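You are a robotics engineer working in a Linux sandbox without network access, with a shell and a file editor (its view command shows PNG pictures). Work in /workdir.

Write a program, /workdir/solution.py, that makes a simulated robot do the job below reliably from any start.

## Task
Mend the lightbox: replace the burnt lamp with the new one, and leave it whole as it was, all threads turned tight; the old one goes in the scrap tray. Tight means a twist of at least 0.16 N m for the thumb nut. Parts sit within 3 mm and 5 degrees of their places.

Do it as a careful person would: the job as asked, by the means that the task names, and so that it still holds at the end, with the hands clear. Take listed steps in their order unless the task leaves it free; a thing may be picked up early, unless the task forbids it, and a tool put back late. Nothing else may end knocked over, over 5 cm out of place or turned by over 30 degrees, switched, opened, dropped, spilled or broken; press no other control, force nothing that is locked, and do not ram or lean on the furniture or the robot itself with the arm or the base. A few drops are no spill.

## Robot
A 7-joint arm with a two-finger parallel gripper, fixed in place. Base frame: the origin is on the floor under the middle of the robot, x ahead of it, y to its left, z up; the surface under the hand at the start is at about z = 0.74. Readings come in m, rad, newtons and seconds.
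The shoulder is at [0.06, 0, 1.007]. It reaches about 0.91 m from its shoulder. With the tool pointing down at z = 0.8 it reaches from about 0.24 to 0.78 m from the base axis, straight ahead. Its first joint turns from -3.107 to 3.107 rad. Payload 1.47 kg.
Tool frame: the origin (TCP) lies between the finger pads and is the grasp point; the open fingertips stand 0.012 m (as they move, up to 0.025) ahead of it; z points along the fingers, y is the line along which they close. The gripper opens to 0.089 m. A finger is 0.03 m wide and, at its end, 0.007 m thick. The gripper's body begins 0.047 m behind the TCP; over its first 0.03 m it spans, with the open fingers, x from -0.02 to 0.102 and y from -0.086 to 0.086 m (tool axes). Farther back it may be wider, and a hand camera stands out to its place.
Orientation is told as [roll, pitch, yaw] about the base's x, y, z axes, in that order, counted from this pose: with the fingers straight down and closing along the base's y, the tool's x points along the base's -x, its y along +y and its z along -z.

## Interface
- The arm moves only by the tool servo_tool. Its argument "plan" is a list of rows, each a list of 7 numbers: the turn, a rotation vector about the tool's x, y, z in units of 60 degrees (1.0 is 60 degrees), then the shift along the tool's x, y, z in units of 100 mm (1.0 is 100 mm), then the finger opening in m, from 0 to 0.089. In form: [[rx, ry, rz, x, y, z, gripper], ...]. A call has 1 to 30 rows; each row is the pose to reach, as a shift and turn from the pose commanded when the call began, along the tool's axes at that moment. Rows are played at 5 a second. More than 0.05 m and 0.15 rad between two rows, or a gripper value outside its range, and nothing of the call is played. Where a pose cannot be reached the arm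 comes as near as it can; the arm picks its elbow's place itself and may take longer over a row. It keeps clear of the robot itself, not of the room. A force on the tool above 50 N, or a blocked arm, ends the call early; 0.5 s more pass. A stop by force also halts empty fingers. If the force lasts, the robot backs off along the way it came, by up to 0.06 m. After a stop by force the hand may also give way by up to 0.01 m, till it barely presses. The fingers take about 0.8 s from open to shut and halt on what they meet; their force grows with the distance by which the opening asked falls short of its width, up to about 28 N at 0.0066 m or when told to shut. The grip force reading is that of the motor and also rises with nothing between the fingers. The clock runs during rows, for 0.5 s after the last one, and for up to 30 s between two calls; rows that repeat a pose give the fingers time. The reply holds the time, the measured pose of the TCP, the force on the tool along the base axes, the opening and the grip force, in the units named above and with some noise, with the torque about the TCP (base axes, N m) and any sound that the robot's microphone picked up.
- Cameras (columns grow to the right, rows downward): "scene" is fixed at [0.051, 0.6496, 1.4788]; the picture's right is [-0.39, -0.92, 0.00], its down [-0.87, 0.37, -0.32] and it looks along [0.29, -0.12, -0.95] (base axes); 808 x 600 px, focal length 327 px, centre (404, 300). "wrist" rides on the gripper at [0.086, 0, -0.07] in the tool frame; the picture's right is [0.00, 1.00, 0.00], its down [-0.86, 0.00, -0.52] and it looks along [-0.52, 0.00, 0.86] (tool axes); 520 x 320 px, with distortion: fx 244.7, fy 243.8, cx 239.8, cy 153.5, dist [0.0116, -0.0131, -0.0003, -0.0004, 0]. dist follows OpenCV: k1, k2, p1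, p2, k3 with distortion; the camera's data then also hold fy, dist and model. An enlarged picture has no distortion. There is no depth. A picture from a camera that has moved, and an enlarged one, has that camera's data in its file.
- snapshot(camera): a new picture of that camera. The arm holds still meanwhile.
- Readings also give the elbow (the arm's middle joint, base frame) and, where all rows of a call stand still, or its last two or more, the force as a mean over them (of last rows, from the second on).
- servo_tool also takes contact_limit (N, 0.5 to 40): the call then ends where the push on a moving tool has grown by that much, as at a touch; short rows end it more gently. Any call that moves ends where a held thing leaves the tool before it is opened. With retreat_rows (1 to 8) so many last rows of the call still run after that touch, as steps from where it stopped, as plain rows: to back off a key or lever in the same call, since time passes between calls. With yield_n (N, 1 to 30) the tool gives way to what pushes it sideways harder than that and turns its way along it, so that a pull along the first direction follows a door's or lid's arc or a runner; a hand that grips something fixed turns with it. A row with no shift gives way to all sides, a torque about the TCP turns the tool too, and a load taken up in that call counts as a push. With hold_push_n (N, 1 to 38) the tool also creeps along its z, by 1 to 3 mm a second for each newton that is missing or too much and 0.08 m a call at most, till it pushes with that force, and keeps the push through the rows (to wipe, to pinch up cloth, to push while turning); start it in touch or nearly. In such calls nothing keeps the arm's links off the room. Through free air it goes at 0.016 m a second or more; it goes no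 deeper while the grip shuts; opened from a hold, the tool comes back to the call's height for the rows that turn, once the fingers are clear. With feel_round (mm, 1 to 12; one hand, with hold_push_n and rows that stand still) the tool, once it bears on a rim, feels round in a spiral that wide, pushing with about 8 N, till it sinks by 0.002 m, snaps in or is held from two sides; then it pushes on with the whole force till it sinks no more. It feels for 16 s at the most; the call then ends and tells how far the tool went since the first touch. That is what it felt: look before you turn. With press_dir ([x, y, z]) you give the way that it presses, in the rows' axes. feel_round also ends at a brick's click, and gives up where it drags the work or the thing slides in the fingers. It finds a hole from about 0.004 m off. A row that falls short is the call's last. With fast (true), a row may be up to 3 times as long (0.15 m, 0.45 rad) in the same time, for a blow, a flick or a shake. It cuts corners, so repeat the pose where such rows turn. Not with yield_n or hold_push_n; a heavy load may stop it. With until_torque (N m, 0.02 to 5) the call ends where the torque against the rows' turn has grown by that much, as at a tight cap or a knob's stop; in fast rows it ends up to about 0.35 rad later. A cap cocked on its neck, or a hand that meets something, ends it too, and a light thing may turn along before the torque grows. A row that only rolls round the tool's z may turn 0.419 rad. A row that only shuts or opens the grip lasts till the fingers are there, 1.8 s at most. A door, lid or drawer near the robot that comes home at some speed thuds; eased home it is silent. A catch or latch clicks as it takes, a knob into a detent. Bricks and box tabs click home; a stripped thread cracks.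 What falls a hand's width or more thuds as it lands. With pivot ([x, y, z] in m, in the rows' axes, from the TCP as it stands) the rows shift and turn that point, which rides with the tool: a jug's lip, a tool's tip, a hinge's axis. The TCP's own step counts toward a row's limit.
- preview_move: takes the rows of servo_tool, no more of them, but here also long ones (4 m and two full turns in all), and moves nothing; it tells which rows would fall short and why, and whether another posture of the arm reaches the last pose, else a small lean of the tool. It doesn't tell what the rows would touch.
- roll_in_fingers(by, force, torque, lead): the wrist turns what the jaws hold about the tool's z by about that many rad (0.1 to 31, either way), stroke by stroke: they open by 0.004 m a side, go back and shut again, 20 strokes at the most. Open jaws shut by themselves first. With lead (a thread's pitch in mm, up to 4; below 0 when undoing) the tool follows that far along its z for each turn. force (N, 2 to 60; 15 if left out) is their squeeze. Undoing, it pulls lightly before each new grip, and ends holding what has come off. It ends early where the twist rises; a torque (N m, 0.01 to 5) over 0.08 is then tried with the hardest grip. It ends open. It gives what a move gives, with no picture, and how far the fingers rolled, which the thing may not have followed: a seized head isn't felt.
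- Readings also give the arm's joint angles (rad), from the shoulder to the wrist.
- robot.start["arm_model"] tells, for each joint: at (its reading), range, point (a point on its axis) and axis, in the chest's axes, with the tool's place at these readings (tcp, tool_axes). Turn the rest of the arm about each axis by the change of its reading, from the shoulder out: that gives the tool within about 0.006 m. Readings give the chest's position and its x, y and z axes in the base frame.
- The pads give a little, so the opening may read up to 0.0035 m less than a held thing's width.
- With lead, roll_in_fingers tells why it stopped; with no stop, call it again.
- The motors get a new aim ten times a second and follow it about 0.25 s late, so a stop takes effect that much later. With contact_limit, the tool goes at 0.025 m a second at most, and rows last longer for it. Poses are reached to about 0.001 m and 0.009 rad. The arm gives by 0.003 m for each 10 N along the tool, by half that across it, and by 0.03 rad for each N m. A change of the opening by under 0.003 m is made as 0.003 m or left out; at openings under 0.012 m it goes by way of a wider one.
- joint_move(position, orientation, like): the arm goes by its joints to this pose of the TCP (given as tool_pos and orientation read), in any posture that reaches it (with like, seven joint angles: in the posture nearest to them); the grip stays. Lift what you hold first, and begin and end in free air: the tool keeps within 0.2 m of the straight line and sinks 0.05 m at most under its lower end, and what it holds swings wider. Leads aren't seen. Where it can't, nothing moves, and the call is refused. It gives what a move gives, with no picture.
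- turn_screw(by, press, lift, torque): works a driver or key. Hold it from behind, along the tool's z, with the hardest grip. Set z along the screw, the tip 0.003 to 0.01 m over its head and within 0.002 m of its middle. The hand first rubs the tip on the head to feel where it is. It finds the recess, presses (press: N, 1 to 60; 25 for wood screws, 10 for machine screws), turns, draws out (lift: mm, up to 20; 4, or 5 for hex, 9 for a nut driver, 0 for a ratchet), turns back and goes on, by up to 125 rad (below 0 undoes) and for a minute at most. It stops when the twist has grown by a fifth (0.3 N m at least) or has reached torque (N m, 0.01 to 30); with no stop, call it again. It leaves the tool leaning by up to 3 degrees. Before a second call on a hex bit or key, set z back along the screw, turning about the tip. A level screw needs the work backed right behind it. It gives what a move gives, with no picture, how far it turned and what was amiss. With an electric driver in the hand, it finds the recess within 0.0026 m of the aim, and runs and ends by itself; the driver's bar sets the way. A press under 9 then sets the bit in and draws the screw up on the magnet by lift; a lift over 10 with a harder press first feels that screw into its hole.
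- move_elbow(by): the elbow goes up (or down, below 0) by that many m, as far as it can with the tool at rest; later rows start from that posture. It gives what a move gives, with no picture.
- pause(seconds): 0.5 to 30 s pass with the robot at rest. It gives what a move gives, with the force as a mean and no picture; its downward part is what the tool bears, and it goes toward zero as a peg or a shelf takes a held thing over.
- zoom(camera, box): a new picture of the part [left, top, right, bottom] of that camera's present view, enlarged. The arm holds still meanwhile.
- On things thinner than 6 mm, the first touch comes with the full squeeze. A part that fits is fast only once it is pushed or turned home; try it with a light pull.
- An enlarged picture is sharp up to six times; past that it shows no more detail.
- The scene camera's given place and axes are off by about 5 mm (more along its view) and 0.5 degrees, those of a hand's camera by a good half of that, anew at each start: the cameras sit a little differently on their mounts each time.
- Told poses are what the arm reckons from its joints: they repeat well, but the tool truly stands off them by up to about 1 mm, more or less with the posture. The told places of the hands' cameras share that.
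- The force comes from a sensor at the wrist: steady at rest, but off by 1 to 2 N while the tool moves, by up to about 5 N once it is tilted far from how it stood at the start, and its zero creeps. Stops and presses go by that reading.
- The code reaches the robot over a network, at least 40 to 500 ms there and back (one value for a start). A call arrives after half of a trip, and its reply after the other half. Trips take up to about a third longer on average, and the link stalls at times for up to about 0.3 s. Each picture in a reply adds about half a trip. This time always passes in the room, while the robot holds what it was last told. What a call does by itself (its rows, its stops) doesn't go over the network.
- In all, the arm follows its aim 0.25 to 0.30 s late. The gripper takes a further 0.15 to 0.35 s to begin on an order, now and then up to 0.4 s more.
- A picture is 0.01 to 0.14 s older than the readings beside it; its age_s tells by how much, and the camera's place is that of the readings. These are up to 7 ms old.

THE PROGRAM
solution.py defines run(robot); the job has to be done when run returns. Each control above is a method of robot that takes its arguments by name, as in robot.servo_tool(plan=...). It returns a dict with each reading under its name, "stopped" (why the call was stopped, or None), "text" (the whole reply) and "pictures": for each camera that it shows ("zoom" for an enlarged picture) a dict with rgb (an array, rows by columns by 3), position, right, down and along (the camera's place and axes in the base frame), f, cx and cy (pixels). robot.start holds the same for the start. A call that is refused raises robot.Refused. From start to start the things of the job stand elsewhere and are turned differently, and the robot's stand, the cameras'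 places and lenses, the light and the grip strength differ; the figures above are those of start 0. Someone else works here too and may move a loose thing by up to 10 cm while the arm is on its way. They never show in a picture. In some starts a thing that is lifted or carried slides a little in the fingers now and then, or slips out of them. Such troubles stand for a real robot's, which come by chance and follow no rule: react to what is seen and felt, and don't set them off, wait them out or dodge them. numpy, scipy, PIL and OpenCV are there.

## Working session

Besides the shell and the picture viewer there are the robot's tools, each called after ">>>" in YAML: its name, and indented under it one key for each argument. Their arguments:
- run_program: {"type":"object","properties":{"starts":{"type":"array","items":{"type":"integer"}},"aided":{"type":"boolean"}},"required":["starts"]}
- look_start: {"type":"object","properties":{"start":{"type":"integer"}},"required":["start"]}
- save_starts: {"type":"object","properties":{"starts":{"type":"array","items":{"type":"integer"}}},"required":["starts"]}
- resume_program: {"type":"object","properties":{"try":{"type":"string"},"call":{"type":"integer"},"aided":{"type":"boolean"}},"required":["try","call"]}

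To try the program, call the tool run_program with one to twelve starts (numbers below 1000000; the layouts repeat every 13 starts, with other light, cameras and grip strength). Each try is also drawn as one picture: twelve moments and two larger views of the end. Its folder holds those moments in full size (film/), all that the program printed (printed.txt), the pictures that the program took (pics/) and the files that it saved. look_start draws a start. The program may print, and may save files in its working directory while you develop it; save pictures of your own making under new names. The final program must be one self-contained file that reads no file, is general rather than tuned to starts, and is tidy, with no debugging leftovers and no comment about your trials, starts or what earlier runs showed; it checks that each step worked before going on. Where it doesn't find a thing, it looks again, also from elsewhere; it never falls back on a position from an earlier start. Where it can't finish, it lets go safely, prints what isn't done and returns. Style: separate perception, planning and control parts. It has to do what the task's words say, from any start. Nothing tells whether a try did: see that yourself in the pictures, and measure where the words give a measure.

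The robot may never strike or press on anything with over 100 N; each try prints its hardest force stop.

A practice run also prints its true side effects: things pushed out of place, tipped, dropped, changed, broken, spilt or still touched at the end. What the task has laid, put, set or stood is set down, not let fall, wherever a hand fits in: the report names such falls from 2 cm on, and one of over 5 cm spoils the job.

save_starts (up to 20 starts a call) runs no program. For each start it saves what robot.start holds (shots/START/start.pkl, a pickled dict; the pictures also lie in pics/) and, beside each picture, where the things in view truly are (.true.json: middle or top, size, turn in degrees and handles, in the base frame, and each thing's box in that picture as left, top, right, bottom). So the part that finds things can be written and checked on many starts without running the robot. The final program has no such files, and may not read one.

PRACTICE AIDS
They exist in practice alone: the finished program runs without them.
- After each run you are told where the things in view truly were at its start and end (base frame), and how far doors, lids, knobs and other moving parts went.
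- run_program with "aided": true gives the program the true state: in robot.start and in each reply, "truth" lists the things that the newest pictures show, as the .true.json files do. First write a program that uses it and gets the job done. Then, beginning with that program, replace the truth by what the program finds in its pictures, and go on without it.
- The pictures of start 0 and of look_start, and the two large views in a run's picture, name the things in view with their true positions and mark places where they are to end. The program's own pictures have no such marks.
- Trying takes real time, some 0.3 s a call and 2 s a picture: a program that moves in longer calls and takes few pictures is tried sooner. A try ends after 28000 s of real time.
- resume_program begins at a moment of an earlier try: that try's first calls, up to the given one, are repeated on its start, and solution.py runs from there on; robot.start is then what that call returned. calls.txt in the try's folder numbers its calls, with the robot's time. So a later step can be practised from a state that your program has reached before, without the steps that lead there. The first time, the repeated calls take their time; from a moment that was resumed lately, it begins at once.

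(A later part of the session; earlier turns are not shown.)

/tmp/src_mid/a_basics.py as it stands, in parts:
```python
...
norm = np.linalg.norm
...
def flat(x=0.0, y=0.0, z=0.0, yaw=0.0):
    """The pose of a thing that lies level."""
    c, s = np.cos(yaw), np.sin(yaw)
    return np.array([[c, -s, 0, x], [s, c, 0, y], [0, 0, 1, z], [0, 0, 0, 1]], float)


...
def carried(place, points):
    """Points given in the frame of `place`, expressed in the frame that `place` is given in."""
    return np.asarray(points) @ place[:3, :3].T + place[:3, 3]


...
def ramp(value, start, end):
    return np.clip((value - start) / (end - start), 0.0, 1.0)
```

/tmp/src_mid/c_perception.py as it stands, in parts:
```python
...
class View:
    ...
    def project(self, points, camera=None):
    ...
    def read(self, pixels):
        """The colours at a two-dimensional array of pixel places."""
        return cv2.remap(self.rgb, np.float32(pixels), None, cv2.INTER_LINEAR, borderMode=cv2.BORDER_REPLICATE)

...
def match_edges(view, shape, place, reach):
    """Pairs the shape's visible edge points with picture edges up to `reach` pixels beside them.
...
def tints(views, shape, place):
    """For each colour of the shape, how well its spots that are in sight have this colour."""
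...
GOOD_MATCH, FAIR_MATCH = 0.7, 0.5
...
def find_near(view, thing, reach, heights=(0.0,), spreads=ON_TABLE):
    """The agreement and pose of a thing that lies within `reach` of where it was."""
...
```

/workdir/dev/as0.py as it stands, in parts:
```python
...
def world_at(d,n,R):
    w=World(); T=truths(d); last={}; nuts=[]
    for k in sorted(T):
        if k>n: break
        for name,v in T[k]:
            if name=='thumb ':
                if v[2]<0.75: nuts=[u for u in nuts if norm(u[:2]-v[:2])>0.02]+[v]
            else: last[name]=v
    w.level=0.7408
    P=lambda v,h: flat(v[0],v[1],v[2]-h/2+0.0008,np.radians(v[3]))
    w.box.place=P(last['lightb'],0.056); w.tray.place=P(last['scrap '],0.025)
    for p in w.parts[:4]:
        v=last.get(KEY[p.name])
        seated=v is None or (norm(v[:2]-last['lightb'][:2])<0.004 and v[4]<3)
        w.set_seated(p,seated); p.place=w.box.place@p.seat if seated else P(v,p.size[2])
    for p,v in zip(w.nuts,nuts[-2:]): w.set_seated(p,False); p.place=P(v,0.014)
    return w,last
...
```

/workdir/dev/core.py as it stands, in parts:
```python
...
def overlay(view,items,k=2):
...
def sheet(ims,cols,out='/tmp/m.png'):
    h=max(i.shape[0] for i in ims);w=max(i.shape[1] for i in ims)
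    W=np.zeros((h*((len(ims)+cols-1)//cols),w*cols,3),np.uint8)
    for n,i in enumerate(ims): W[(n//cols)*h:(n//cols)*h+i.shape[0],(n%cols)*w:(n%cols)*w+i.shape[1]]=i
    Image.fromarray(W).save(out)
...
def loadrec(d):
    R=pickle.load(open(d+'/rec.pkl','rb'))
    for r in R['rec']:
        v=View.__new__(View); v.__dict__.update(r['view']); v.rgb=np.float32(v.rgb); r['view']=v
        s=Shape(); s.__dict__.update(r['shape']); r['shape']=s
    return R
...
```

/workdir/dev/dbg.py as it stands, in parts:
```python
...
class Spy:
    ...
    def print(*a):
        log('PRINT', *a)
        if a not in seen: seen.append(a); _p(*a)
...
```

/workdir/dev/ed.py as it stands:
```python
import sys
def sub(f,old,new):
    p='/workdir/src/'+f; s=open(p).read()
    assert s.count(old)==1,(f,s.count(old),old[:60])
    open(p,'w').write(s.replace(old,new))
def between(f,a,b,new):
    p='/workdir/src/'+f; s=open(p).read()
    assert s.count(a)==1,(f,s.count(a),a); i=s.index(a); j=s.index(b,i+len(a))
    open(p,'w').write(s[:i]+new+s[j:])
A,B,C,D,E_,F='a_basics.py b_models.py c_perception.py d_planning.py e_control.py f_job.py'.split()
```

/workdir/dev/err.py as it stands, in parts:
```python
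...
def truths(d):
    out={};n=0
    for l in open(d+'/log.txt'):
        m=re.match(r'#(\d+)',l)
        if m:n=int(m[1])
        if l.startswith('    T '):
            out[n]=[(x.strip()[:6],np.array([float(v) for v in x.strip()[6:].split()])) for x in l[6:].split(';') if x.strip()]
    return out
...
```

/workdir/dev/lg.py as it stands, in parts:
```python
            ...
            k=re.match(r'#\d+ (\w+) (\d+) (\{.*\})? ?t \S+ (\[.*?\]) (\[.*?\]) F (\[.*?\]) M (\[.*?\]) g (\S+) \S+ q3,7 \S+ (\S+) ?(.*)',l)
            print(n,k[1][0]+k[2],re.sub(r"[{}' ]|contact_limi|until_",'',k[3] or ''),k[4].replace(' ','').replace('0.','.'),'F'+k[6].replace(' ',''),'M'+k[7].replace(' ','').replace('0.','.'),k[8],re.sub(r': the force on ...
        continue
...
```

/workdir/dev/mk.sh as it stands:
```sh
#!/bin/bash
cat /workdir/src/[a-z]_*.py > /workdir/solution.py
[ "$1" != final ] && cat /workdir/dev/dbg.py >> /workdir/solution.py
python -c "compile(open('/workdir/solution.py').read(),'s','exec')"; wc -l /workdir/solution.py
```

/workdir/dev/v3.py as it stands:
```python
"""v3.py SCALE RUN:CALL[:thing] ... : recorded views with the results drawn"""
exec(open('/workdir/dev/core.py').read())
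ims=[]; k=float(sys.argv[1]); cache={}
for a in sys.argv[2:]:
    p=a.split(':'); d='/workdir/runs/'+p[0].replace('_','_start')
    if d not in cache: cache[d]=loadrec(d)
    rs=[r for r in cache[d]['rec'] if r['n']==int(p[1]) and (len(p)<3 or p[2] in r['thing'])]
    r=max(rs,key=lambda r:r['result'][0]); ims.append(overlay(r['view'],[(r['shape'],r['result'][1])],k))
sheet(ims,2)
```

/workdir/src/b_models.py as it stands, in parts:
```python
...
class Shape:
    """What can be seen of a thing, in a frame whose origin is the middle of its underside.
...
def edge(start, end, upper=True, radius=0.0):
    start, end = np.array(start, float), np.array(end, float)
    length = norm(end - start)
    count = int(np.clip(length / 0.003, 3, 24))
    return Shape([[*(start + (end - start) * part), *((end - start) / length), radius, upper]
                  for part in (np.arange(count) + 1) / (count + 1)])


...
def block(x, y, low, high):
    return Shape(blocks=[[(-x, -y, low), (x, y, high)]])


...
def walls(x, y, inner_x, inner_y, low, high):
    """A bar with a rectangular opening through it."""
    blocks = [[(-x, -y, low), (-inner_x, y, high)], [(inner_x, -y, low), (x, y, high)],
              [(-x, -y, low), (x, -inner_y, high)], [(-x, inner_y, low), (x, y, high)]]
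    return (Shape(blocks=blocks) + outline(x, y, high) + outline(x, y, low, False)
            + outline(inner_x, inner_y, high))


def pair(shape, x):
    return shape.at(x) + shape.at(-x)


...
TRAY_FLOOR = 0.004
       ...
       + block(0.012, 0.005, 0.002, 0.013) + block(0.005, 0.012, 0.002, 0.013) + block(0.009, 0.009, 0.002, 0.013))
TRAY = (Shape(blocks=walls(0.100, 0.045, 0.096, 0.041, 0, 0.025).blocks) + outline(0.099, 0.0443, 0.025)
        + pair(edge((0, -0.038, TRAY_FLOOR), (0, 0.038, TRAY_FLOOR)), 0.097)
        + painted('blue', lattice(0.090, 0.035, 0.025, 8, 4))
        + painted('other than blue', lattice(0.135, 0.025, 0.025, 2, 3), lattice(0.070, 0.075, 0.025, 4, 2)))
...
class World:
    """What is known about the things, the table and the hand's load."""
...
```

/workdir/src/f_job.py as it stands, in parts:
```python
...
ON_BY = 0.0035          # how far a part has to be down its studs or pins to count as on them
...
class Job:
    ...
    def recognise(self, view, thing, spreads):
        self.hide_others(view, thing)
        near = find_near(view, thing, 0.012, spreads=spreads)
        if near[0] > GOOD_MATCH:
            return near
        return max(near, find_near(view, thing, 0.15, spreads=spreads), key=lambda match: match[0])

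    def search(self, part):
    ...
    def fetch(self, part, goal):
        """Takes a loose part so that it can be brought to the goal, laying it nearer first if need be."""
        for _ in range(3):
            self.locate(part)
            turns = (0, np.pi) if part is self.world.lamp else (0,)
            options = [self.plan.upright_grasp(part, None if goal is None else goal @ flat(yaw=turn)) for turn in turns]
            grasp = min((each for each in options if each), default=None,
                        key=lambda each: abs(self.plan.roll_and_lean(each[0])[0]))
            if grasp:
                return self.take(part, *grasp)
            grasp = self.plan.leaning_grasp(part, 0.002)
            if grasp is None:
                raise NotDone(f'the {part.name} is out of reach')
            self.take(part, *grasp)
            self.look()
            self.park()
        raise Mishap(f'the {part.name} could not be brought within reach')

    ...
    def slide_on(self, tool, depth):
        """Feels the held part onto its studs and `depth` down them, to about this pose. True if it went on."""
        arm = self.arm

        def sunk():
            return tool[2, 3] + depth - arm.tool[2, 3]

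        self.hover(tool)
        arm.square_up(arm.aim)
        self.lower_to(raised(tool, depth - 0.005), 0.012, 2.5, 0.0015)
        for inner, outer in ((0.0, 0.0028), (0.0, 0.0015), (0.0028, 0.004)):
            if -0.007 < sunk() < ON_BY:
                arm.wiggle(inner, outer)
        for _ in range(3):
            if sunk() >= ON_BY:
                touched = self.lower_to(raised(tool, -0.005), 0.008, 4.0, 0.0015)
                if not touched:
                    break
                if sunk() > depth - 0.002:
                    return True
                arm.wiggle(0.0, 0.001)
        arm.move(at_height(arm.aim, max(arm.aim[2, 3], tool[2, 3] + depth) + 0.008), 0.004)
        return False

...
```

>>> resume_program:
  try: "023_start15"
  call: 234
  aided: true

```text
start 15: the program ran to its end; ended at 776 s after 51 calls; force stops 0; side effects: none; picture: runs/027_start15/film.png
truly, at the start (base frame, m): lightbox housing middle [0.712, 0.123, 0.768], turned -5.0 degrees; new lamp middle [0.64, -0.059, 0.75], turned 149.0 degrees; sign face middle [0.712, 0.123, 0.765], turned -5.0 degrees; face frame middle [0.712, 0.123, 0.779], turned -5.0 degrees; thumb nut middle [0.606, 0.132, 0.791], turned -5.0 degrees; thumb nut middle [0.818, 0.114, 0.791], turned -5.0 degrees; scrap tray top [0.49, 0.243, 0.744], turned -45.0 degrees; scrap tray middle [0.49, 0.243, 0.752], turned -45.0 degrees; brown mailer right inner wall middle [0.323, 0.331, 0.741], turned to 0.0 degrees (shut 90.0, open 0.0); brown mailer right wall top middle [0.299, 0.355, 0.741], turned to 0.0 degrees (shut 90.0, open 0.0); brown mailer right front ear middle [0.204, 0.321, 0.741], turned to -0.0 degrees (shut 90.0, open 0.0); brown mailer right outer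 wall middle [0.274, 0.38, 0.741], turned to 0.0 degrees (shut 90.0, open 0.0); brown mailer right back ear middle [0.333, 0.45, 0.741], turned to 0.0 degrees (shut 90.0, open 0.0)
truly, at the end (base frame, m): lightbox housing middle [0.635, 0.101, 0.768], turned -5.0 degrees; sign face middle [0.635, 0.102, 0.765], turned -5.0 degrees; face frame middle [0.635, 0.102, 0.779], turned -4.0 degrees; thumb nut middle [0.605, 0.193, 0.747], turned 26.0 degrees; thumb nut middle [0.655, 0.012, 0.747], turned 32.0 degrees; burnt lamp middle [0.49, 0.242, 0.754], turned 45.0 degrees; scrap tray top [0.49, 0.243, 0.744], turned -45.0 degrees; scrap tray middle [0.49, 0.243, 0.752], turned -45.0 degrees; brown mailer right inner wall middle [0.323, 0.331, 0.741], turned to 0.0 degrees (shut 90.0, open 0.0); brown mailer right wall top middle [0.299, 0.355, 0.741], turned to 0.0 degrees (shut 90.0, open 0.0)
truly, parts that move: brown mailer right inner wall turns from 90 (shut) to 0 (open) degrees: 0 at the start, 0 to 0 on the way, 0 at the end; brown mailer right wall top turns from 90 (shut) to 0 (open) degrees: 0 at the start, 0 to 0 on the way, 0 at the end; brown mailer right front ear turns from 90 (shut) to 0 (open) degrees: -0 at the start, -0 to -0 on the way, -0 at the end; brown mailer right outer wall turns from 90 (shut) to 0 (open) degrees: 0 at the start, 0 to 0 on the way, 0 at the end; brown mailer right back ear turns from 90 (shut) to 0 (open) degrees: 0 at the start, 0 to 0 on the way, 0 at the end; brown mailer right lid wing turns from 90 (shut) to 0 (open) degrees: 0 at the start, 0 to 0 on the way, 0 at the end; brown mailer back wall turns from 90 (shut) to 0 (open) degrees: -0 at the start, -0 to -0 on the way, -0 at the end; brown mailer lid turns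 from 90 (shut) to 0 (open) degrees: -0 at the start, -0 to -0 on the way, -0 at the end
Mishap: resumed
The lightbox is mended.
calls 50 sim 775.7 real 229
```

```bash
cd /workdir; python dev/lg.py 027_15 0 130 | grep -v "> locate\|> search\|> lift\|> let_go" | cut -c1-140 | head -40; grep -A9 "> tip_over" runs/027_start15/log.txt | sed -E 's/ t [0-9.]+//; s/: the force on.*//' | cut -c1-200
```

```text
0 > recover [face frame]
2 T lightb .635 .101 .768 -5 0; new la .636 .101 .754 176 0; sign f .635 .102 .765 -5 0; face f .521 .073 .763 -24 45; thumb  .605 .193 .747
8  = find_astray face frame .71 (.5231 .0764 .7608 y-24.31 t45.76)
8  found face frame q 1 mid [0.5216 .0731 .7643] (.5136 .0553 .7442 y-24.31 t44.24) roll 46
8 > reach_down [face frame, (.4830 .1223 .7940 y-18.29 t44.89)]
13 > tip_over []
21 T face f .629 -0.091 .745 -41 0
28  = find_astray face frame .85 (.6294 -0.0907 .7410 y-41.28 t1.08)
28  found face frame q 0 mid [ .6293 -0.0908 .746 ] (.6294 -0.0907 .7410 y-41.28 t1.08) roll 1
28 > install [face frame]
28 > fetch [face frame, (.6350 .1010 .7748 y-5.00 t0.00)]
30  = find_near face frame .012 .72 (.6292 -0.0900 .7405 y-41.36 t0.02)
30 > reach_down [face frame, (.6397 -0.0992 .7643 y-41.36 t0.00)]
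35 > insert [face frame]
37 T face f .628 .088 .822 64 0
37  = fast .76 [ .3 -0.5 .6 . -0. 1. ]
37  = slid .83 [-0.2 .5 -2. -0.1 6. -3.5]
37  = find_near lightbox .012 .81 (.6357 .1021 .7416 y-4.48 t0.05)
37 > slide_on [(.6487 .1016 .7975 y-4.54 t0.23)]
41  settled [-0.4 -0.3 .1 3. 2. -4.6]
47 > sits_right [face frame]
49 T face f .635 .102 .779 -4 0
49  = find_near lightbox .012 .67 (.6355 .1021 .7409 y-4.39 t0.05)
49  = find_near lightbox .15 .69 (.6355 .1019 .7410 y-4.68 t0.03)
49  = check .85 [-1.3 .2 -1.2 3.9 9.2 2.3]
49 > withdraw []
49 > park []
> tip_over []
#14 servo 15  [0.6051, -0.0363, 0.8554] [0.958, 0.091, 2.569] F [0.39, -0.46, -0.79] M [0.05, 0.06, -0.06] g 0.0099 27.7 q3,7 -0.119/-0.592/1.735 0.929 
#15 servo 12 {'contact_limit': 5.0} [0.6057, -0.0364, 0.7997] [0.958, 0.091, 2.569] F [0.4, -0.4, -0.6] M [0.08, 0.04, -0.06] g 0.0099 27.7 q3,7 -0.117/-0.579/1.663 0.977 
#16 servo 17 {'contact_limit': 3.0} [0.6054, -0.0365, 0.7844] [0.958, 0.089, 2.569] F [0.2, -0.6, -0.1] M [0.07, 0.11, -0.06] g 0.0099 28.2 q3,7 -0.119/-0.576/1.648 0.988 ["stopped in row 13
#17 servo 2  [0.6054, -0.0365, 0.7843] [0.958, 0.089, 2.569] F [0.2, -0.23, -0.43] M [0.03, 0.01, -0.03] g 0.0143 0.5 q3,7 -0.119/-0.576/1.648 0.986 
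#18 servo 8 {'contact_limit': 5.0} [0.61, -0.0307, 0.7785] [0.958, 0.089, 2.569] F [0.0, -0.1, 0.0] M [0.03, 0.02, -0.03] g 0.0143 0.1 q3,7 -0.117/-0.569/1.662 0.984 
#19 servo 7  [0.6255, -0.0023, 0.8019] [0.958, 0.089, 2.569] F [0.01, -0.26, -0.03] M [0.03, -0.01, 0.0] g 0.0139 0.1 q3,7 -0.12/-0.552/1.794 0.937 
> search ['face frame']
#20 servo 21  [0.6138, -0.1132, 0.9215] [-0.003, 0.0, 0.838] F [0.0, -0.24, 0.13] M [0.02, -0.03, 0.0] g 0.0887 0.0 q3,7 -0.276/0.108/1.073 2.032 
> look []
```

```bash
cd /workdir; python dev/rs.py 023_22 206 9 7 burnt 0.64 0.093 -31
```

```text
2158 /workdir/solution.py
[('lightbox', False, [0.671, 0.044, 0.741]), ('scrap tray', False, [0.561, 0.243, 0.74]), ('burnt lamp', False, [0.64, 0.093, 0.741]), ('new lamp', np.False_, [0.895, -0.066, 0.741]), ('sign face', np.False_, [0.581, 0.005, 0.741]), ('face frame', np.False_, [0.542, 0.444, 0.741]), ('thumb nut', False, [0.672, 0.174, 0.741]), ('thumb nut', False, [0.402, 0.195, 0.741])]
resume at: ['206 597.4 s servo_tool']
```

>>> resume_program:
  try: "023_start22"
  call: 206
  aided: true

```text
start 22: the program ran to its end; ended at 1047 s after 151 calls; force stops 0; side effects: none; picture: runs/028_start22/film.png
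truly, at the start (base frame, m): lightbox housing middle [0.749, 0.144, 0.768], turned -46.0 degrees; new lamp middle [0.895, -0.066, 0.75], turned 28.0 degrees; sign face middle [0.749, 0.144, 0.765], turned -46.0 degrees; face frame middle [0.749, 0.144, 0.779], turned -46.0 degrees; thumb nut middle [0.676, 0.221, 0.791], turned -46.0 degrees; thumb nut middle [0.823, 0.067, 0.791], turned -46.0 degrees; scrap tray top [0.561, 0.243, 0.744], turned -45.0 degrees; scrap tray middle [0.561, 0.243, 0.752], turned -45.0 degrees; brown mailer right inner wall middle [0.394, 0.331, 0.741], turned to 0.0 degrees (shut 90.0, open 0.0); brown mailer right wall top middle [0.369, 0.355, 0.741], turned to 0.0 degrees (shut 90.0, open 0.0); brown mailer right front ear middle [0.274, 0.321, 0.741], turned to -0.0 degrees (shut 90.0, open 0.0); brown mailer right outer wall middle [0.345, 0.38, 0.741], turned to 0.0 degrees (shut 90.0, open 0.0); brown mailer right back ear middle [0.404, 0.45, 0.741], turned to 0.0 degrees (shut 90.0, open 0.0)
truly, at the end (base frame, m): lightbox housing middle [0.67, 0.046, 0.768], turned -46.0 degrees; new lamp middle [0.401, 0.146, 0.75], turned -40.0 degrees; sign face middle [0.581, 0.005, 0.749], turned -50.0 degrees; face frame middle [0.542, 0.444, 0.745], turned 70.0 degrees; thumb nut middle [0.672, 0.174, 0.747], turned -17.0 degrees; thumb nut middle [0.402, 0.195, 0.747], turned -10.0 degrees; burnt lamp middle [0.559, 0.243, 0.754], turned 45.0 degrees; scrap tray top [0.561, 0.243, 0.744], turned -45.0 degrees; scrap tray middle [0.561, 0.243, 0.752], turned -45.0 degrees; brown mailer right inner wall middle [0.394, 0.331, 0.741], turned to 0.0 degrees (shut 90.0, open 0.0); brown mailer right wall top middle [0.369, 0.355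, 0.741], turned to 0.0 degrees (shut 90.0, open 0.0); brown mailer right front ear middle [0.274, 0.321, 0.741], turned to -0.0 degrees (shut 90.0, open 0.0); brown mailer right outer wall middle [0.345, 0.38, 0.741], turned to 0.0 degrees (shut 90.0, open 0.0); brown mailer right back ear middle [0.404, 0.45, 0.741], turned to 0.0 degrees (shut 90.0, open 0.0); brown mailer front wall middle [0.184, 0.41, 0.741], turned to 0.0 degrees (shut 90.0, open 0.0); brown mailer middle [0.249, 0.476, 0.741], turned -45.0 degrees
truly, parts that move: brown mailer right inner wall turns from 90 (shut) to 0 (open) degrees: 0 at the start, 0 to 0 on the way, 0 at the end; brown mailer right wall top turns from 90 (shut) to 0 (open) degrees: 0 at the start, 0 to 0 on the way, 0 at the end; brown mailer right front ear turns from 90 (shut) to 0 (open) degrees: -0 at the start, -0 to -0 on the way, -0 at the end; brown mailer right outer wall turns from 90 (shut) to 0 (open) degrees: 0 at the start, 0 to 0 on the way, 0 at the end; brown mailer right back ear turns from 90 (shut) to 0 (open) degrees: 0 at the start, 0 to 0 on the way, 0 at the end; brown mailer right lid wing turns from 90 (shut) to 0 (open) degrees: 0 at the start, 0 to 0 on the way, 0 at the end; brown mailer back wall turns from 90 (shut) to 0 (open) degrees: -0 at the start, -0 to -0 on the way, -0 at the end; brown mailer front wall turns from 90 (shut) to 0 (open) degrees: 0 at the start, 0 to 0 on the way, 0 at the end
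Mishap: resumed
Mishap: the burnt lamp found no level footing
Mishap: the new lamp does not go on
               ~~~~~~~~~~~^^^^^^^^^^^^^^^^^^
  File "solution.py", line 1361, in feel_to
    if self.play(straight(start, goal, step), contact_limit=limit):
       ~~~~~~~~~^^^^^^^^^^^^^^^^^^^^^^^^^^^^^^^^^^^^^^^^^^^^^^^^^^
  File "solution.py", line 1319, in play
    self.reading = self.robot.servo_tool(
                   ~~~~~~~~~~~~~~~~~~~~~^
        plan=[[*map(float, turn_of(step) / (np.pi / 3)), *map(float, step[:3, 3] / 0.1), float(opening)]
        ^^^^^^^^^^^^^^^^^^^^^^^^^^^^^^^^^^^^^^^^^^^^^^^^^^^^^^^^^^^^^^^^^^^^^^^^^^^^^^^^^^^^^^^^^^^^^^^^
              for step, (_, opening) in zip(steps, sent)], **options)
              ^^^^^^^^^^^^^^^^^^^^^^^^^^^^^^^^^^^^^^^^^^^^^^^^^^^^^^^
  File "solution.py", line 2069, in call
    if s.n > (150 if RESUME else 900): raise SystemError('call cap')
                                       ^^^^^^^^^^^^^^^^^^^^^^^^^^^^^
SystemError: call cap

calls 151 sim 1046.6 real 589
```

```bash
cd /workdir; python dev/lg.py 028_22 0 150 | grep -v "> locate\|> search\|> lift\|> let_go\|> park" | cut -c1-130 | head -100
```

```text
0 > recover [burnt lamp]
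2 T lightb .671 .044 .768 -47 0; new la .895 -0.066 .750 28 0; sign f .581 .005 .749 -50 0; face f .542 .444 .745 70 0; thumb  .67
8  = find_astray burnt lamp .74 (.6614 .0473 .7525 y-46.57 t42.73)
8  found burnt lamp q 0 mid [0.6564 .0427 .7599] (.6614 .0473 .7525 y-46.57 t42.73) roll 43
8 > reach_down [burnt lamp, (.6441 .0312 .7816 y-46.57 t36.36)]
14 > set_down [(.6410 .3040 .7408 y-40.00 t0.00)]
16 T lightb .672 .044 .768 -46 0; burnt  .642 .305 .820 -40 11
16  = fast .46 [ .4 .1 -0. -0. . .4]
16  = slid .58 [ .1 .5 -2.7 -0.1 1.3 -0.8]
19 !! set_down the burnt lamp found no level footing
19 !! park the burnt lamp found no level footing
19 !! recover the burnt lamp found no level footing
19 > recover [burnt lamp]
19 > set_down [(.4710 .2040 .7408 y-50.00 t0.00)]
21 T burnt  .472 .204 .820 -50 11
21  = fast .59 [ .5 .1 . -0. . -0.6]
21  = slid .7 [ .5 -0.1 1.1 .2 5.9 .4]
24 !! set_down the burnt lamp found no level footing
24 !! park the burnt lamp found no level footing
24 !! recover the burnt lamp found no level footing
24 > recover [burnt lamp]
24 > set_down [(.4010 .1440 .7408 y-40.00 t0.00)]
26 T burnt  .402 .145 .819 -40 11
26  = fast .6 [-0. -0.1 .1 . . 1.3]
26  = slid .64 [-0.8 .3 -7.6 .2 -1.9 -0.7]
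33 T burnt  .400 .144 .750 -40 0
40  = find_astray burnt lamp .8 (.4002 .1444 .7415 y-40.18 t0.43)
40  found burnt lamp q 0 mid [0.4002 .1443 .7515] (.4002 .1444 .7415 y-40.18 t0.43) roll 0
40 > remove [burnt lamp]
40 > fetch [burnt lamp]
43  = find_near burnt lamp .012 .74 (.4003 .1440 .7410 y-40.24 t0.00)
43 > reach_down [burnt lamp, (.4065 .1388 .7743 y-40.24 t0.00)]
48 > scrap []
50 T burnt  .632 .298 .819 -45 0
50  = fast .72 [-0.1 -0.3 .3 . . -1.5]
50  = slid .76 [ .2 -0.4 1. .2 -6.9 -2.1]
50  = find_near scrap tray .012 .31 (.5458 .2470 .7402 y-51.52 t0.01)
50  = find_near scrap tray .15 .86 (.5605 .2426 .7404 y44.50 t0.02)
52 T burnt  .506 .315 .820 44 1
52  = fast .75 [ .1 . . . -0. -0.1]
52  = slid .87 [ .3 -0.1 1.5 . 3.8 -0.7]
52  = find_near scrap tray .012 .7 (.5613 .2445 .7407 y44.82 t0.04)
52  = find_near scrap tray .15 .79 (.5784 .2607 .7402 y45.06 t0.05)
54 T burnt  .522 .333 .818 45 1
54  = fast .69 [-0. -0. .1 . -0. .3]
54  = slid .84 [ . -0.1 .8 . 4.6 .5]
54  = find_near scrap tray .012 .37 (.5809 .2628 .7406 y44.42 t0.02)
54  = find_near scrap tray .15 .84 (.5609 .2430 .7405 y44.63 t0.04)
56 T burnt  .506 .315 .818 45 1
56  = fast .66 [ . -0. -0.1 -0. -0. .1]
56  = slid .85 [-0. . -0.7 . -3.7 -0. ]
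56  = find_near scrap tray .012 .77 (.5604 .2437 .7407 y45.05 t0.02)
56 > set_down [(.5604 .2437 .7448 y45.05 t0.00)]
58 T burnt  .560 .244 .818 45 1
58  = fast .72 [-0. -0. -0. . -0. .]
58  = slid .84 [ . . -0.5 . -4.4 -0.2]
65 T burnt  .559 .243 .754 45 0
65  = find_near scrap tray .012 .86 (.5601 .2439 .7404 y44.98 t0.00)
65  = find_near burnt lamp .02 .97 (.5598 .2436 .7472 y45.36 t0.00)
65 > install [new lamp]
65 > fetch [new lamp, (.6710 .0440 .7448 y-47.00 t0.00)]
67  = find_near new lamp .012 .89 (.8952 -0.0662 .7410 y28.08 t0.01)
67 > reach_down [new lamp, (.8671 -0.0811 .7715 y28.08 t34.38)]
73 T new la .895 -0.065 .774 28 0
73  = fast .97 [ .4 -0.3 .3 .1 -0. -0.1]
73 > set_down [(.4010 .1440 .7408 y-40.00 t0.00)]
76 T new la .401 .143 .822 -40 1
76  = fast .72 [-0.2 -0.1 .1 . -0. -0.3]
76  = slid .73 [-0.4 -0.2 1.9 .9 34.2 1.1]
84 > unwind [(.5207 .1945 1.0708 y22.89 t0.00)]
87 T new la .400 .143 .750 -40 0
87  = find_near new lamp .012 .7 (.4005 .1431 .7410 y-39.83 t0.01)
87  = find_near new lamp .15 .69 (.4005 .1431 .7410 y-39.90 t0.01)
87 > reach_down [new lamp, (.4066 .1380 .7743 y-39.83 t0.00)]
92 > insert [new lamp]
94 T new la .765 .027 .820 -81 0
94  = fast .64 [-0.2 -0.2 .2 . -0. -1.7]
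94  = slid .88 [ .2 -0.4 1.6 -0. -2.9 -1.8]
94  = find_near lightbox .012 .86 (.6718 .0444 .7414 y-46.50 t0.14)
94 > slide_on [(.6776 .0388 .7760 y-46.40 t0.17)]
95  settled [-0.2 -0.2 .1 2. 2.9 1.7]
99 > wiggle []
101 > wiggle []
103 > wiggle []
107 T new la .766 .028 .817 -81 0
107  = fast .88 [-0. -0. .1 . . -0.4]
107  = find_near lightbox .012 .87 (.6714 .0447 .7413 y-46.49 t0.14)
107 > slide_on [(.6772 .0392 .7760 y-46.36 t0.16)]
108  settled [-0.3 .5 .4 3. -1.1 2.4]
112 > wiggle []
114 > wiggle []
116 > wiggle []
120 T lightb .671 .045 .768 -46 0; new la .765 .028 .817 -81 0
120  = fast .88 [-0. . .2 -0. . . ]
120  = find_near lightbox .012 .88 (.6710 .0452 .7414 y-46.45 t0.14)
120 > slide_on [(.6768 .0397 .7758 y-46.32 t0.16)]
121  settled [ .1 .6 .9 4. 2.8 -2.9]
125 > wiggle []
127 > wiggle []
129 > wiggle []
```

```bash
cd /workdir; python dev/lg.py 028_22 15 19 v | cut -c1-150 | grep -v "^[0-9]* [=T>]"; python dev/lg.py 028_22 76 106 v | cut -c1-150 | grep -v "^[0-9]* [=T>]"; grep -E '^#(8[2-7]|9[3-9]) ' runs/028_start22/log.txt | grep -o "^#[0-9]* \w*\|q3,7.*" | cut -c1-50| paste - - | head -14
```

```text
15 s18  [.6408,.304,.8497] F[-0.44,0.01,-0.56] M[.01,-.06,.01] 0.0188 
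16  = fast .46 [ .4 .1 -0. -0. . .4]
16  = slid .58 [ .1 .5 -2.7 -0.1 1.3 -0.8]
17 s3  [.6408,.304,.8497] F[-0.36,-0.05,-0.65] M[.0,-.04,.01] 0.0188 
18 s12 t:5.0 [.6412,.3042,.8063] F[-0.2,0.1,0.6] M[-.03,-.09,.02] 0.0188 ["stopped in row 11
19 s3  [.64,.3041,.8261] F[-0.54,-0.15,-0.52] M[-.01,-.1,.01] 0.0188 
19 !! set_down the burnt lamp found no level footing
19 !! park the burnt lamp found no level footing
19 !! recover the burnt lamp found no level footing
76  = fast .72 [-0.2 -0.1 .1 . -0. -0.3]
76  = slid .73 [-0.4 -0.2 1.9 .9 34.2 1.1]
77 s3  [.3768,.1645,.8415] F[-0.24,0.78,-1.01] M[-.12,-.08,-.07] 0.0181 
78 s12 t:5.0 [.3763,.1644,.7842] F[-0.4,0.7,-0.9] M[-.1,-.1,-.03] 0.0181 
79 s17 t:4.0 [.377,.1646,.7711] F[-0.1,1.0,-0.3] M[-.16,-.12,-.06] 0.0181 ["stopped in row 11
80 s2  [.3764,.164,.7712] F[-0.23,0.86,-0.44] M[-.16,-.08,-.07] 0.0253 
81 s5  [.3766,.1638,.799] F[-0.31,0.72,-0.67] M[-.17,-.12,-.07] 0.0253 
82 s14  [.4009,.1442,.8659] F[-0.45,-0.07,-0.21] M[-.02,-.07,.0] 0.0887 
83 m0 by:0.3 [.4009,.1442,.8659] F[-0.6,-0.2,-0.4] M[.02,-.11,.01] 0.0887 ['out of reach, approached as far as the arm can: row 1']
84 s8  [.4003,.1443,.971] F[-0.4,-0.19,-0.07] M[.06,-.12,.0] 0.0887 
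85 j0 position:[0.5207419951949799,0.19454524232489773,1.0708],orientation:[0.0,0.0,-2.7421656816045057],like:[0.39942697198528754,0.0,0.0,1.9,0.0,1.2
86 s17  [.4013,.1443,.866] F[-0.13,-0.05,-0.24] M[.0,-.06,.0] 0.0887 
87  = find_near new lamp .012 .7 (.4005 .1431 .7410 y-39.83 t0.01)
87  = find_near new lamp .15 .69 (.4005 .1431 .7410 y-39.90 t0.01)
88 s9  [.4063,.1377,.8341] F[-0.16,-0.08,-0.16] M[.0,-.08,-.01] 0.0344 
89 s9 t:5.0 [.4071,.1378,.7937] F[-0.2,-0.2,-0.3] M[.01,-.05,.0] 0.0344 
90 s7 t:3.0 [.407,.1378,.7734] F[0.0,0.2,0.1] M[-.05,-.03,.01] 0.0344 
91 s2  [.407,.1382,.7737] F[-0.27,0.09,0.02] M[.0,-.09,.01] 0.0181 
92 s6  [.4069,.1378,.7985] F[-0.4,-0.16,-0.57] M[.0,-.11,.01] 0.0181 
93 s21  [.7659,.0181,.8434] F[-0.16,0.03,-0.45] M[-.05,-.08,-.02] 0.0181 
94  = fast .64 [-0.2 -0.2 .2 . -0. -1.7]
94  = slid .88 [ .2 -0.4 1.6 -0. -2.9 -1.8]
94  = find_near lightbox .012 .86 (.6718 .0444 .7414 y-46.50 t0.14)
95 s12  [.6776,.0391,.8419] F[-0.36,0.19,-0.73] M[-.06,-.06,-.01] 0.0181 
95  settled [-0.2 -0.2 .1 2. 2.9 1.7]
96 s10 t:5.0 [.6778,.039,.7935] F[0.0,0.1,-0.6] M[-.04,-.02,.01] 0.0181 
97 s8 t:2.5 [.6778,.0388,.7821] F[-0.1,-0.2,-0.3] M[-.01,-.07,.0] 0.0181 
98 s1 t:5.0 [.6776,.0386,.7787] F[-0.4,-0.2,-0.3] M[.0,-.08,.01] 0.0181 
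99 s6 t:4.0 [.6778,.0386,.7781] F[-0.6,-0.2,1.0] M[.04,.0,.02] 0.0181 ["stopped in row 5
100 s30 hold_push_n:3.0 [.6778,.0388,.7781] F[-1.05,-1.21,2.49] M[-.03,-.08,-.05] 0.0181 
101 s5 t:4.0 [.6778,.0388,.7781] F[0.3,-1.1,0.4] M[-.03,-.12,-.03] 0.0181 ["stopped in row 4
102 s30 hold_push_n:3.0 [.6778,.0388,.7781] F[-0.94,-1.17,2.43] M[-.04,-.06,-.04] 0.0181 
103 s5 t:4.0 [.6778,.0388,.7781] F[-0.3,-0.7,0.7] M[-.09,-.12,-.01] 0.0181 ["stopped in row 3
104 s30 hold_push_n:3.0 [.6778,.0388,.778] F[-0.86,-0.79,2.27] M[-.01,-.04,-.04] 0.0181 
105 s7  [.6775,.0391,.7939] F[-0.36,0.09,-0.52] M[-.02,-.09,.0] 0.0181 
106 s13  [.7667,.0198,.8411] F[-0.31,0.18,-0.44] M[-.05,-.09,.01] 0.0181 
#82 servo	q3,7 -0.744/-0.22/0.791 1.264 
#83 move_	q3,7 -0.744/-0.22/0.791 1.264 ['out of reach, appr
#84 servo	q3,7 -0.66/-0.283/1.15 1.339 
#85 joint	q3,7 -0.201/0.014/1.414 -0.01 
#86 servo	q3,7 -0.122/-0.033/0.771 1.121 
#87 snap	#93 servo
q3,7 -0.267/0.244/1.293 1.353 	#94 snap
#95 servo	q3,7 -0.19/0.136/0.988 0.794 
#96 servo	q3,7 -0.178/0.15/0.888 0.784 
#97 servo	q3,7 -0.175/0.154/0.866 0.782 
#98 servo	q3,7 -0.175/0.155/0.86 0.78 
#99 servo	q3,7 -0.173/0.155/0.857 0.782 ["stopped in row 5: 
```

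```bash
cd /workdir; python dev/v3.py 1.4 028_22:94 028_22:107 028_22:87 028_22:52 2>&1 | tail -3
```

```text
(no output)
```

View /tmp/m.png

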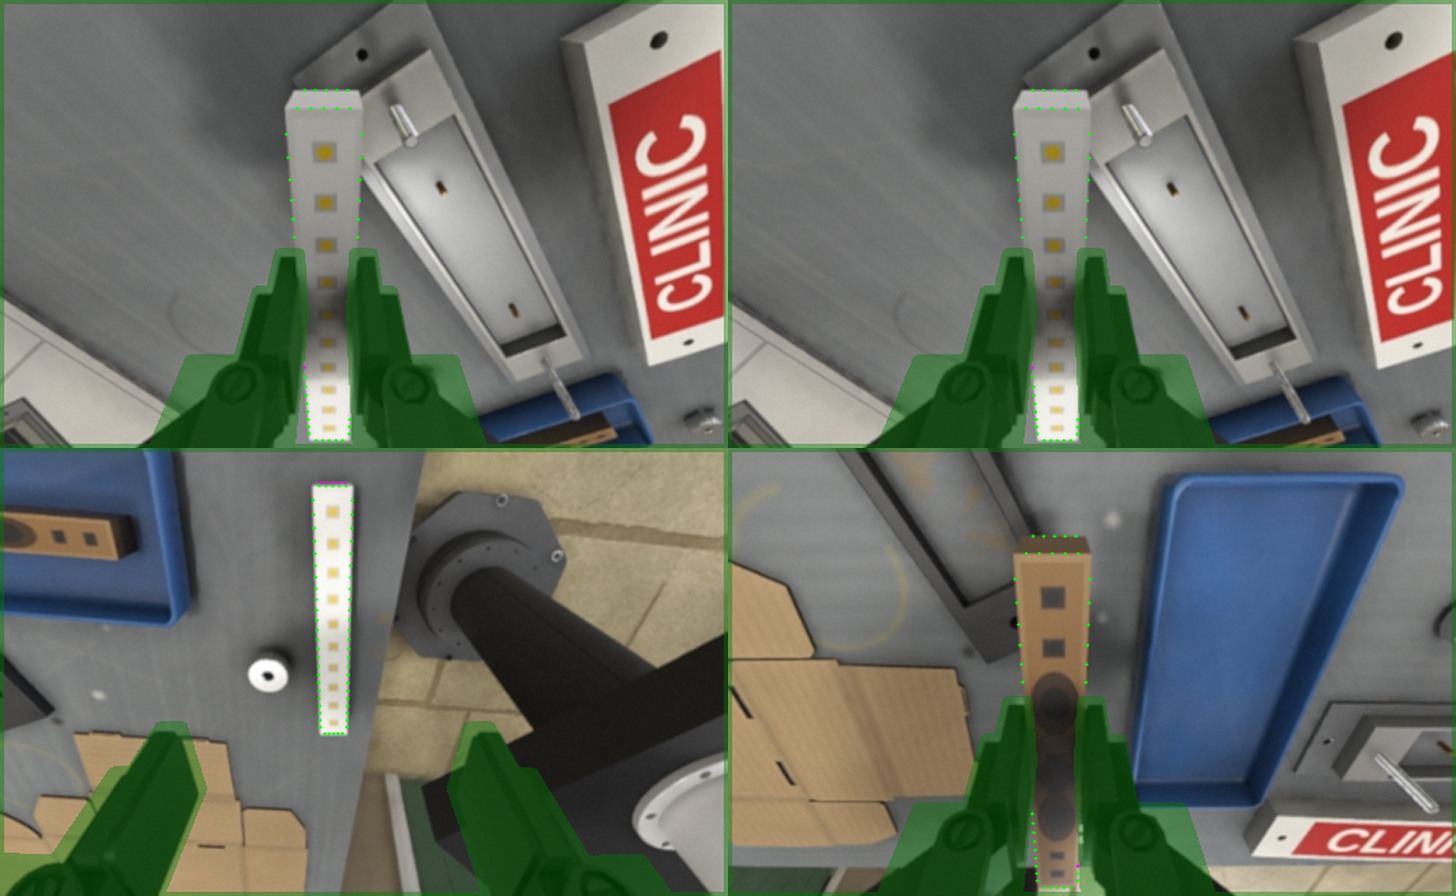

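```bash
cd /workdir; cat dev/core.py | head -40; cat > /tmp/tr.py <<'E'
exec(open('/workdir/dev/err.py').read().split("if __name__")[0])
import glob
ims=[]
R=loadrec('/workdir/runs/028_start22')
for r in R['rec']:
    if r['thing']=='scrap tray' and r['n'] in (52,56): ims.append(overlay(r['view'],[(TRAY,r['result'][1])],1.4)); print(r['n'],r['result'][0],[np.round(np.mean(t),2) for t in tints([r['view']],TRAY,r['result'][1])])
sheet(ims,2)
E
python /tmp/tr.py
```

```text
import sys,pickle,glob,json,os
for f in sorted(glob.glob('/workdir/src/[a-z]_*.py')): exec(compile(open(f).read(),f,'exec'),globals())
np.set_printoptions(precision=4,suppress=True,linewidth=170)
from PIL import Image
def loadpic(f):
    p=json.load(open(f[:-4]+'.json')); p={k:(np.array(v) if isinstance(v,list) else v) for k,v in p.items()}; p['rgb']=np.array(Image.open(f).convert('RGB')); return p
def overlay(view,items,k=2):
    im=cv2.resize(np.uint8(view.rgb*(0.6+0.4*view.open[...,None])+np.array([0,50,0])*(1-view.open[...,None])),None,fx=k,fy=k,interpolation=cv2.INTER_CUBIC)
    for shape,place in items:
        pts,n,px,st,_=match_edges(view,shape,place,1.5)
        u=view.project(carried(place,pts))
        for a,b,s in zip(u,px,st):
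            good=s>0.4 and norm(a-b)<1
            cv2.circle(im,tuple(int(round(x*16)) for x in ((a+0.5)*k-0.5)),16,(0,255,0) if good else (255,0,255),-1,cv2.LINE_AA,4)
    return im
def sheet(ims,cols,out='/tmp/m.png'):
    h=max(i.shape[0] for i in ims);w=max(i.shape[1] for i in ims)
    W=np.zeros((h*((len(ims)+cols-1)//cols),w*cols,3),np.uint8)
    for n,i in enumerate(ims): W[(n//cols)*h:(n//cols)*h+i.shape[0],(n%cols)*w:(n%cols)*w+i.shape[1]]=i
    Image.fromarray(W).save(out)
def tpose(t,z=None): return flat(t['centre'][0],t['centre'][1],t['foot_top_z'][0] if z is None else z,np.radians(t['yaw']))
def loadrec(d):
    R=pickle.load(open(d+'/rec.pkl','rb'))
    for r in R['rec']:
        v=View.__new__(View); v.__dict__.update(r['view']); v.rgb=np.float32(v.rgb); r['view']=v
        s=Shape(); s.__dict__.update(r['shape']); r['shape']=s
    return R
import re,ast
def readings(d):
    out={}
    for l in open(d+'/log.txt'):
        m=re.match(r'#(\d+) (servo|move_|roll_).* t [\d.]+ (\[.*?\]) (\[.*?\])',l)
        if m: out[int(m[1])]=tool_pose(dict(tool_pos=ast.literal_eval(m[3]),orientation=ast.literal_eval(m[4])))
    return out
52 0.6976368217676794 [np.float32(1.0), np.float32(1.0)]
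52 0.7881230600328684 [np.float32(1.0), np.float32(1.0)]
56 0.7727046813594876 [np.float32(1.0), np.float32(1.0)]
```

View /tmp/m.png

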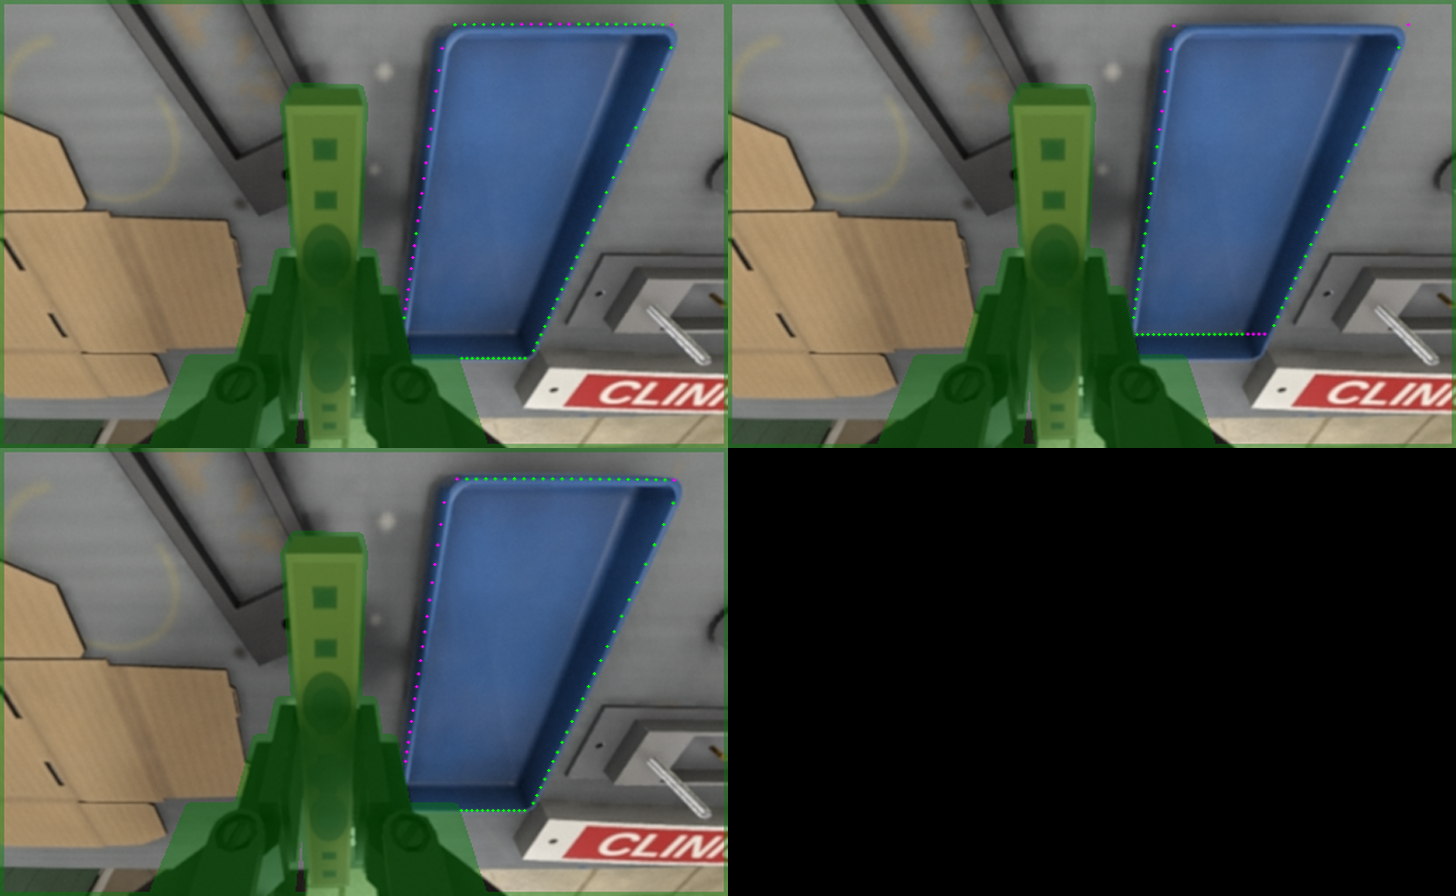

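```bash
cd /workdir; python - <<'E'
exec(open('/workdir/dev/ed.py').read())
sub(B,"(0, 0.038, TRAY_FLOOR)), 0.097)","(0, 0.038, TRAY_FLOOR)), 0.0967)")
sub(B,"walls(0.100, 0.045, 0.096, 0.041, 0, 0.025)","walls(0.100, 0.045, 0.097, 0.041, 0, 0.025)")
sub(F,"""        return max(near, find_near(view, thing, 0.15, spreads=spreads), key=lambda match: match[0])
""","""        far = find_near(view, thing, 0.15, spreads=spreads)
        return near if near[0] > max(FAIR_MATCH + 0.1, far[0] - 0.12) else max(near, far, key=score_of)
""")
sub(F,"""        for _ in range(3):
            if sunk() >= ON_BY:
""","""        for shortfall in (0.002, 0.003, 0.0035):
            if sunk() >= ON_BY:
""")
sub(F,"if sunk() > depth - 0.002:","if sunk() > depth - shortfall:")
E
sed -i "s/w.tray.place=P(last\['scrap '\],0.025)/w.tray.place=P(last['scrap '],0.025)@flat(yaw=np.pi\/2)/" dev/as0.py
cat > /tmp/tr.py <<'E'
exec(open('/workdir/dev/err.py').read().split("if __name__")[0])
for d in sorted(glob.glob('/workdir/runs/023_*'))+['/workdir/runs/028_start22']:
    R=loadrec(d); T=truths(d); out=[]; seen=set()
    for r in R['rec']:
        if r['thing']=='scrap tray' and r['fn']=='find_near' and r['n'] not in seen:
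            seen.add(r['n']); v=[v for k in sorted(T) if k<=r['n'] for nm,v in T[k] if nm=='scrap '][-1]
            w=World(); w.tray.place=r['prior']
            a=find_near(r['view'],w.tray,0.012); b=find_near(r['view'],w.tray,0.15)
            out.append('%d: %.2f/%.0f %.2f/%.0f'%(r['n'],a[0],1e3*norm(a[1][:2,3]-v[:2]),b[0],1e3*norm(b[1][:2,3]-v[:2])))
    print(d[-7:],' | '.join(out))
E
python /tmp/tr.py
```

```text
start13 178: 0.84/2 0.84/2 | 187: 0.89/2 0.89/2
start14 168: 0.53/2 0.53/2 | 170: 0.26/28 0.70/2 | 172: 0.64/3 0.63/3 | 174: 0.26/14 0.74/3 | 176: 0.71/2 0.70/2 | 178: 0.27/27 0.71/3 | 180: 0.67/2 0.67/2 | 182: 0.24/15 0.72/2 | 184: 0.57/1 0.57/1 | 193: 0.61/2 0.61/2 | 195: 0.35/24 0.49/4 | 197: 0.61/2 0.60/2 | 199: 0.34/24 0.55/1 | 201: 0.59/0 0.58/0 | 203: 0.36/24 0.61/2 | 205: 0.59/2 0.59/2 | 207: 0.36/24 0.53/3 | 218: 0.60/7 0.60/2 | 220: 0.23/14 0.75/2 | 222: 0.56/2 0.56/2 | 224: 0.23/14 0.69/2 | 226: 0.56/1 0.56/1 | 228: 0.25/14 0.75/1 | 230: 0.60/8 0.59/2 | 232: 0.28/16 0.76/3 | 234: 0.56/2 0.52/5 | 243: 0.62/4 0.62/3 | 245: 0.35/24 0.63/3 | 247: 0.58/3 0.54/5
start15 179: 0.81/2 0.82/2 | 188: 0.87/1 0.83/1
start16 168: 0.78/1 0.75/2 | 170: 0.86/1 0.86/1 | 179: 0.77/1 0.77/1
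start17 174: 0.68/2 0.67/2 | 176: 0.37/16 0.75/2 | 178: 0.56/2 0.50/27 | 187: 0.67/2 0.70/10 | 189: 0.42/26 0.66/3 | 191: 0.66/3 0.62/2 | 193: 0.38/25 0.57/5 | 195: 0.63/2 0.63/3
start18 174: 0.75/4 0.76/4 | 183: 0.85/3 0.86/1
start19 173: 0.67/2 0.67/2 | 182: 0.64/2 0.61/2
start20 180: 0.73/2 0.73/2 | 189: 0.90/2 0.91/2
start21 182: 0.76/1 0.76/1 | 192: 0.85/0 0.82/1 | 195: 0.32/27 0.61/1 | 197: 0.67/1 0.71/1
start22 234: 0.61/1 0.62/1 | 243: 0.72/1 0.72/1 | 245: 0.37/25 0.57/2 | 247: 0.68/0 0.68/0
start23 168: 0.69/1 0.69/1 | 177: 0.87/1 0.87/1
start24 169: 0.80/1 0.65/2 | 171: 0.29/27 0.83/3 | 173: 0.72/3 0.72/3 | 182: 0.75/1 0.77/1
start22 50: 0.11/4 0.60/1 | 52: 0.59/1 0.59/1 | 54: 0.29/28 0.70/0 | 56: 0.61/3 0.62/3 | 65: 0.65/2 0.64/2
```

```bash
cd /workdir; cat > /tmp/tr2.py <<'E'
exec(open('/workdir/dev/err.py').read().split("if __name__")[0])
V=[]
for d in sorted(glob.glob('/workdir/runs/023_*')):
    R=loadrec(d); T=truths(d); seen=set()
    for r in R['rec']:
        if r['thing']=='scrap tray' and r['fn']=='find_near' and r['n'] not in seen and len(seen)<4:
            seen.add(r['n']); v=[v for k in sorted(T) if k<=r['n'] for nm,v in T[k] if nm=='scrap '][-1]
            V.append((r['view'],flat(v[0],v[1],0.7408,np.radians(v[3]+90))))
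print(len(V))
def scan(name,make,vals):
    out=[]
    for a in vals:
        s=[]
        for view,P in V:
            pts,_,px,st,_=match_edges(view,make(a),P,1.5)
            if len(pts): s.append(np.mean(st*ramp(norm(px-view.project(carried(P,pts)),axis=1),1.4,0.7)))
        out.append('%.1f:%.2f'%(1e3*a,np.mean(s)))
    print(name,' '.join(out))
W=lambda x,y: Shape(blocks=walls(x,y,x-0.002,y-0.002,0,0.025).blocks)
ends=lambda x,z: pair(edge((0,-0.034,z),(0,0.034,z)),x)
sides=lambda y,z: edge((-0.088,y,z),(0.088,y,z))+edge((-0.088,-y,z),(0.088,-y,z))
xs=np.arange(0.092,0.104,0.001); ys=np.arange(0.037,0.049,0.001)
scan('top x',lambda a:ends(a,0.025),xs); scan('top y',lambda a:sides(a,0.025),ys)
scan('floor x',lambda a:ends(a,0.004)+W(a+0.002,0.045),xs); scan('floor y',lambda a:sides(a,0.004)+W(0.1,a+0.002),ys)
scan('bot x',lambda a:ends(a,0.0)+block(a,0.045,0,0.025),xs); scan('bot y',lambda a:sides(a,0.0)+block(0.1,a,0,0.025),ys)
E
python /tmp/tr2.py
```

```text
35
top x 92.0:0.20 93.0:0.20 94.0:0.20 95.0:0.18 96.0:0.32 97.0:0.60 98.0:0.62 99.0:0.63 100.0:0.53 101.0:0.38 102.0:0.29 103.0:0.23
top y 37.0:0.31 38.0:0.31 39.0:0.26 40.0:0.19 41.0:0.27 42.0:0.58 43.0:0.67 44.0:0.55 45.0:0.49 46.0:0.29 47.0:0.09 48.0:0.14 49.0:0.18
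floor x 92.0:0.20 93.0:0.23 94.0:0.26 95.0:0.30 96.0:0.43 97.0:0.56 98.0:0.72 99.0:0.63 100.0:0.45 101.0:0.23 102.0:0.14 103.0:0.16
floor y 37.0:0.16 38.0:0.23 39.0:0.32 40.0:0.38 41.0:0.52 42.0:0.54 43.0:0.46 44.0:0.37 45.0:0.23 46.0:0.20 47.0:0.36 48.0:0.46 49.0:0.37
bot x 92.0:0.40 93.0:0.25 94.0:0.37 95.0:0.42 96.0:0.55 97.0:0.35 98.0:0.66 99.0:0.59 100.0:0.46 101.0:0.27 102.0:0.28 103.0:0.21
bot y 37.0:0.64 38.0:0.50 39.0:0.25 40.0:0.17 41.0:0.24 42.0:0.46 43.0:0.56 44.0:0.49 45.0:0.33 46.0:0.40 47.0:0.55 48.0:0.47 49.0:0.27
```

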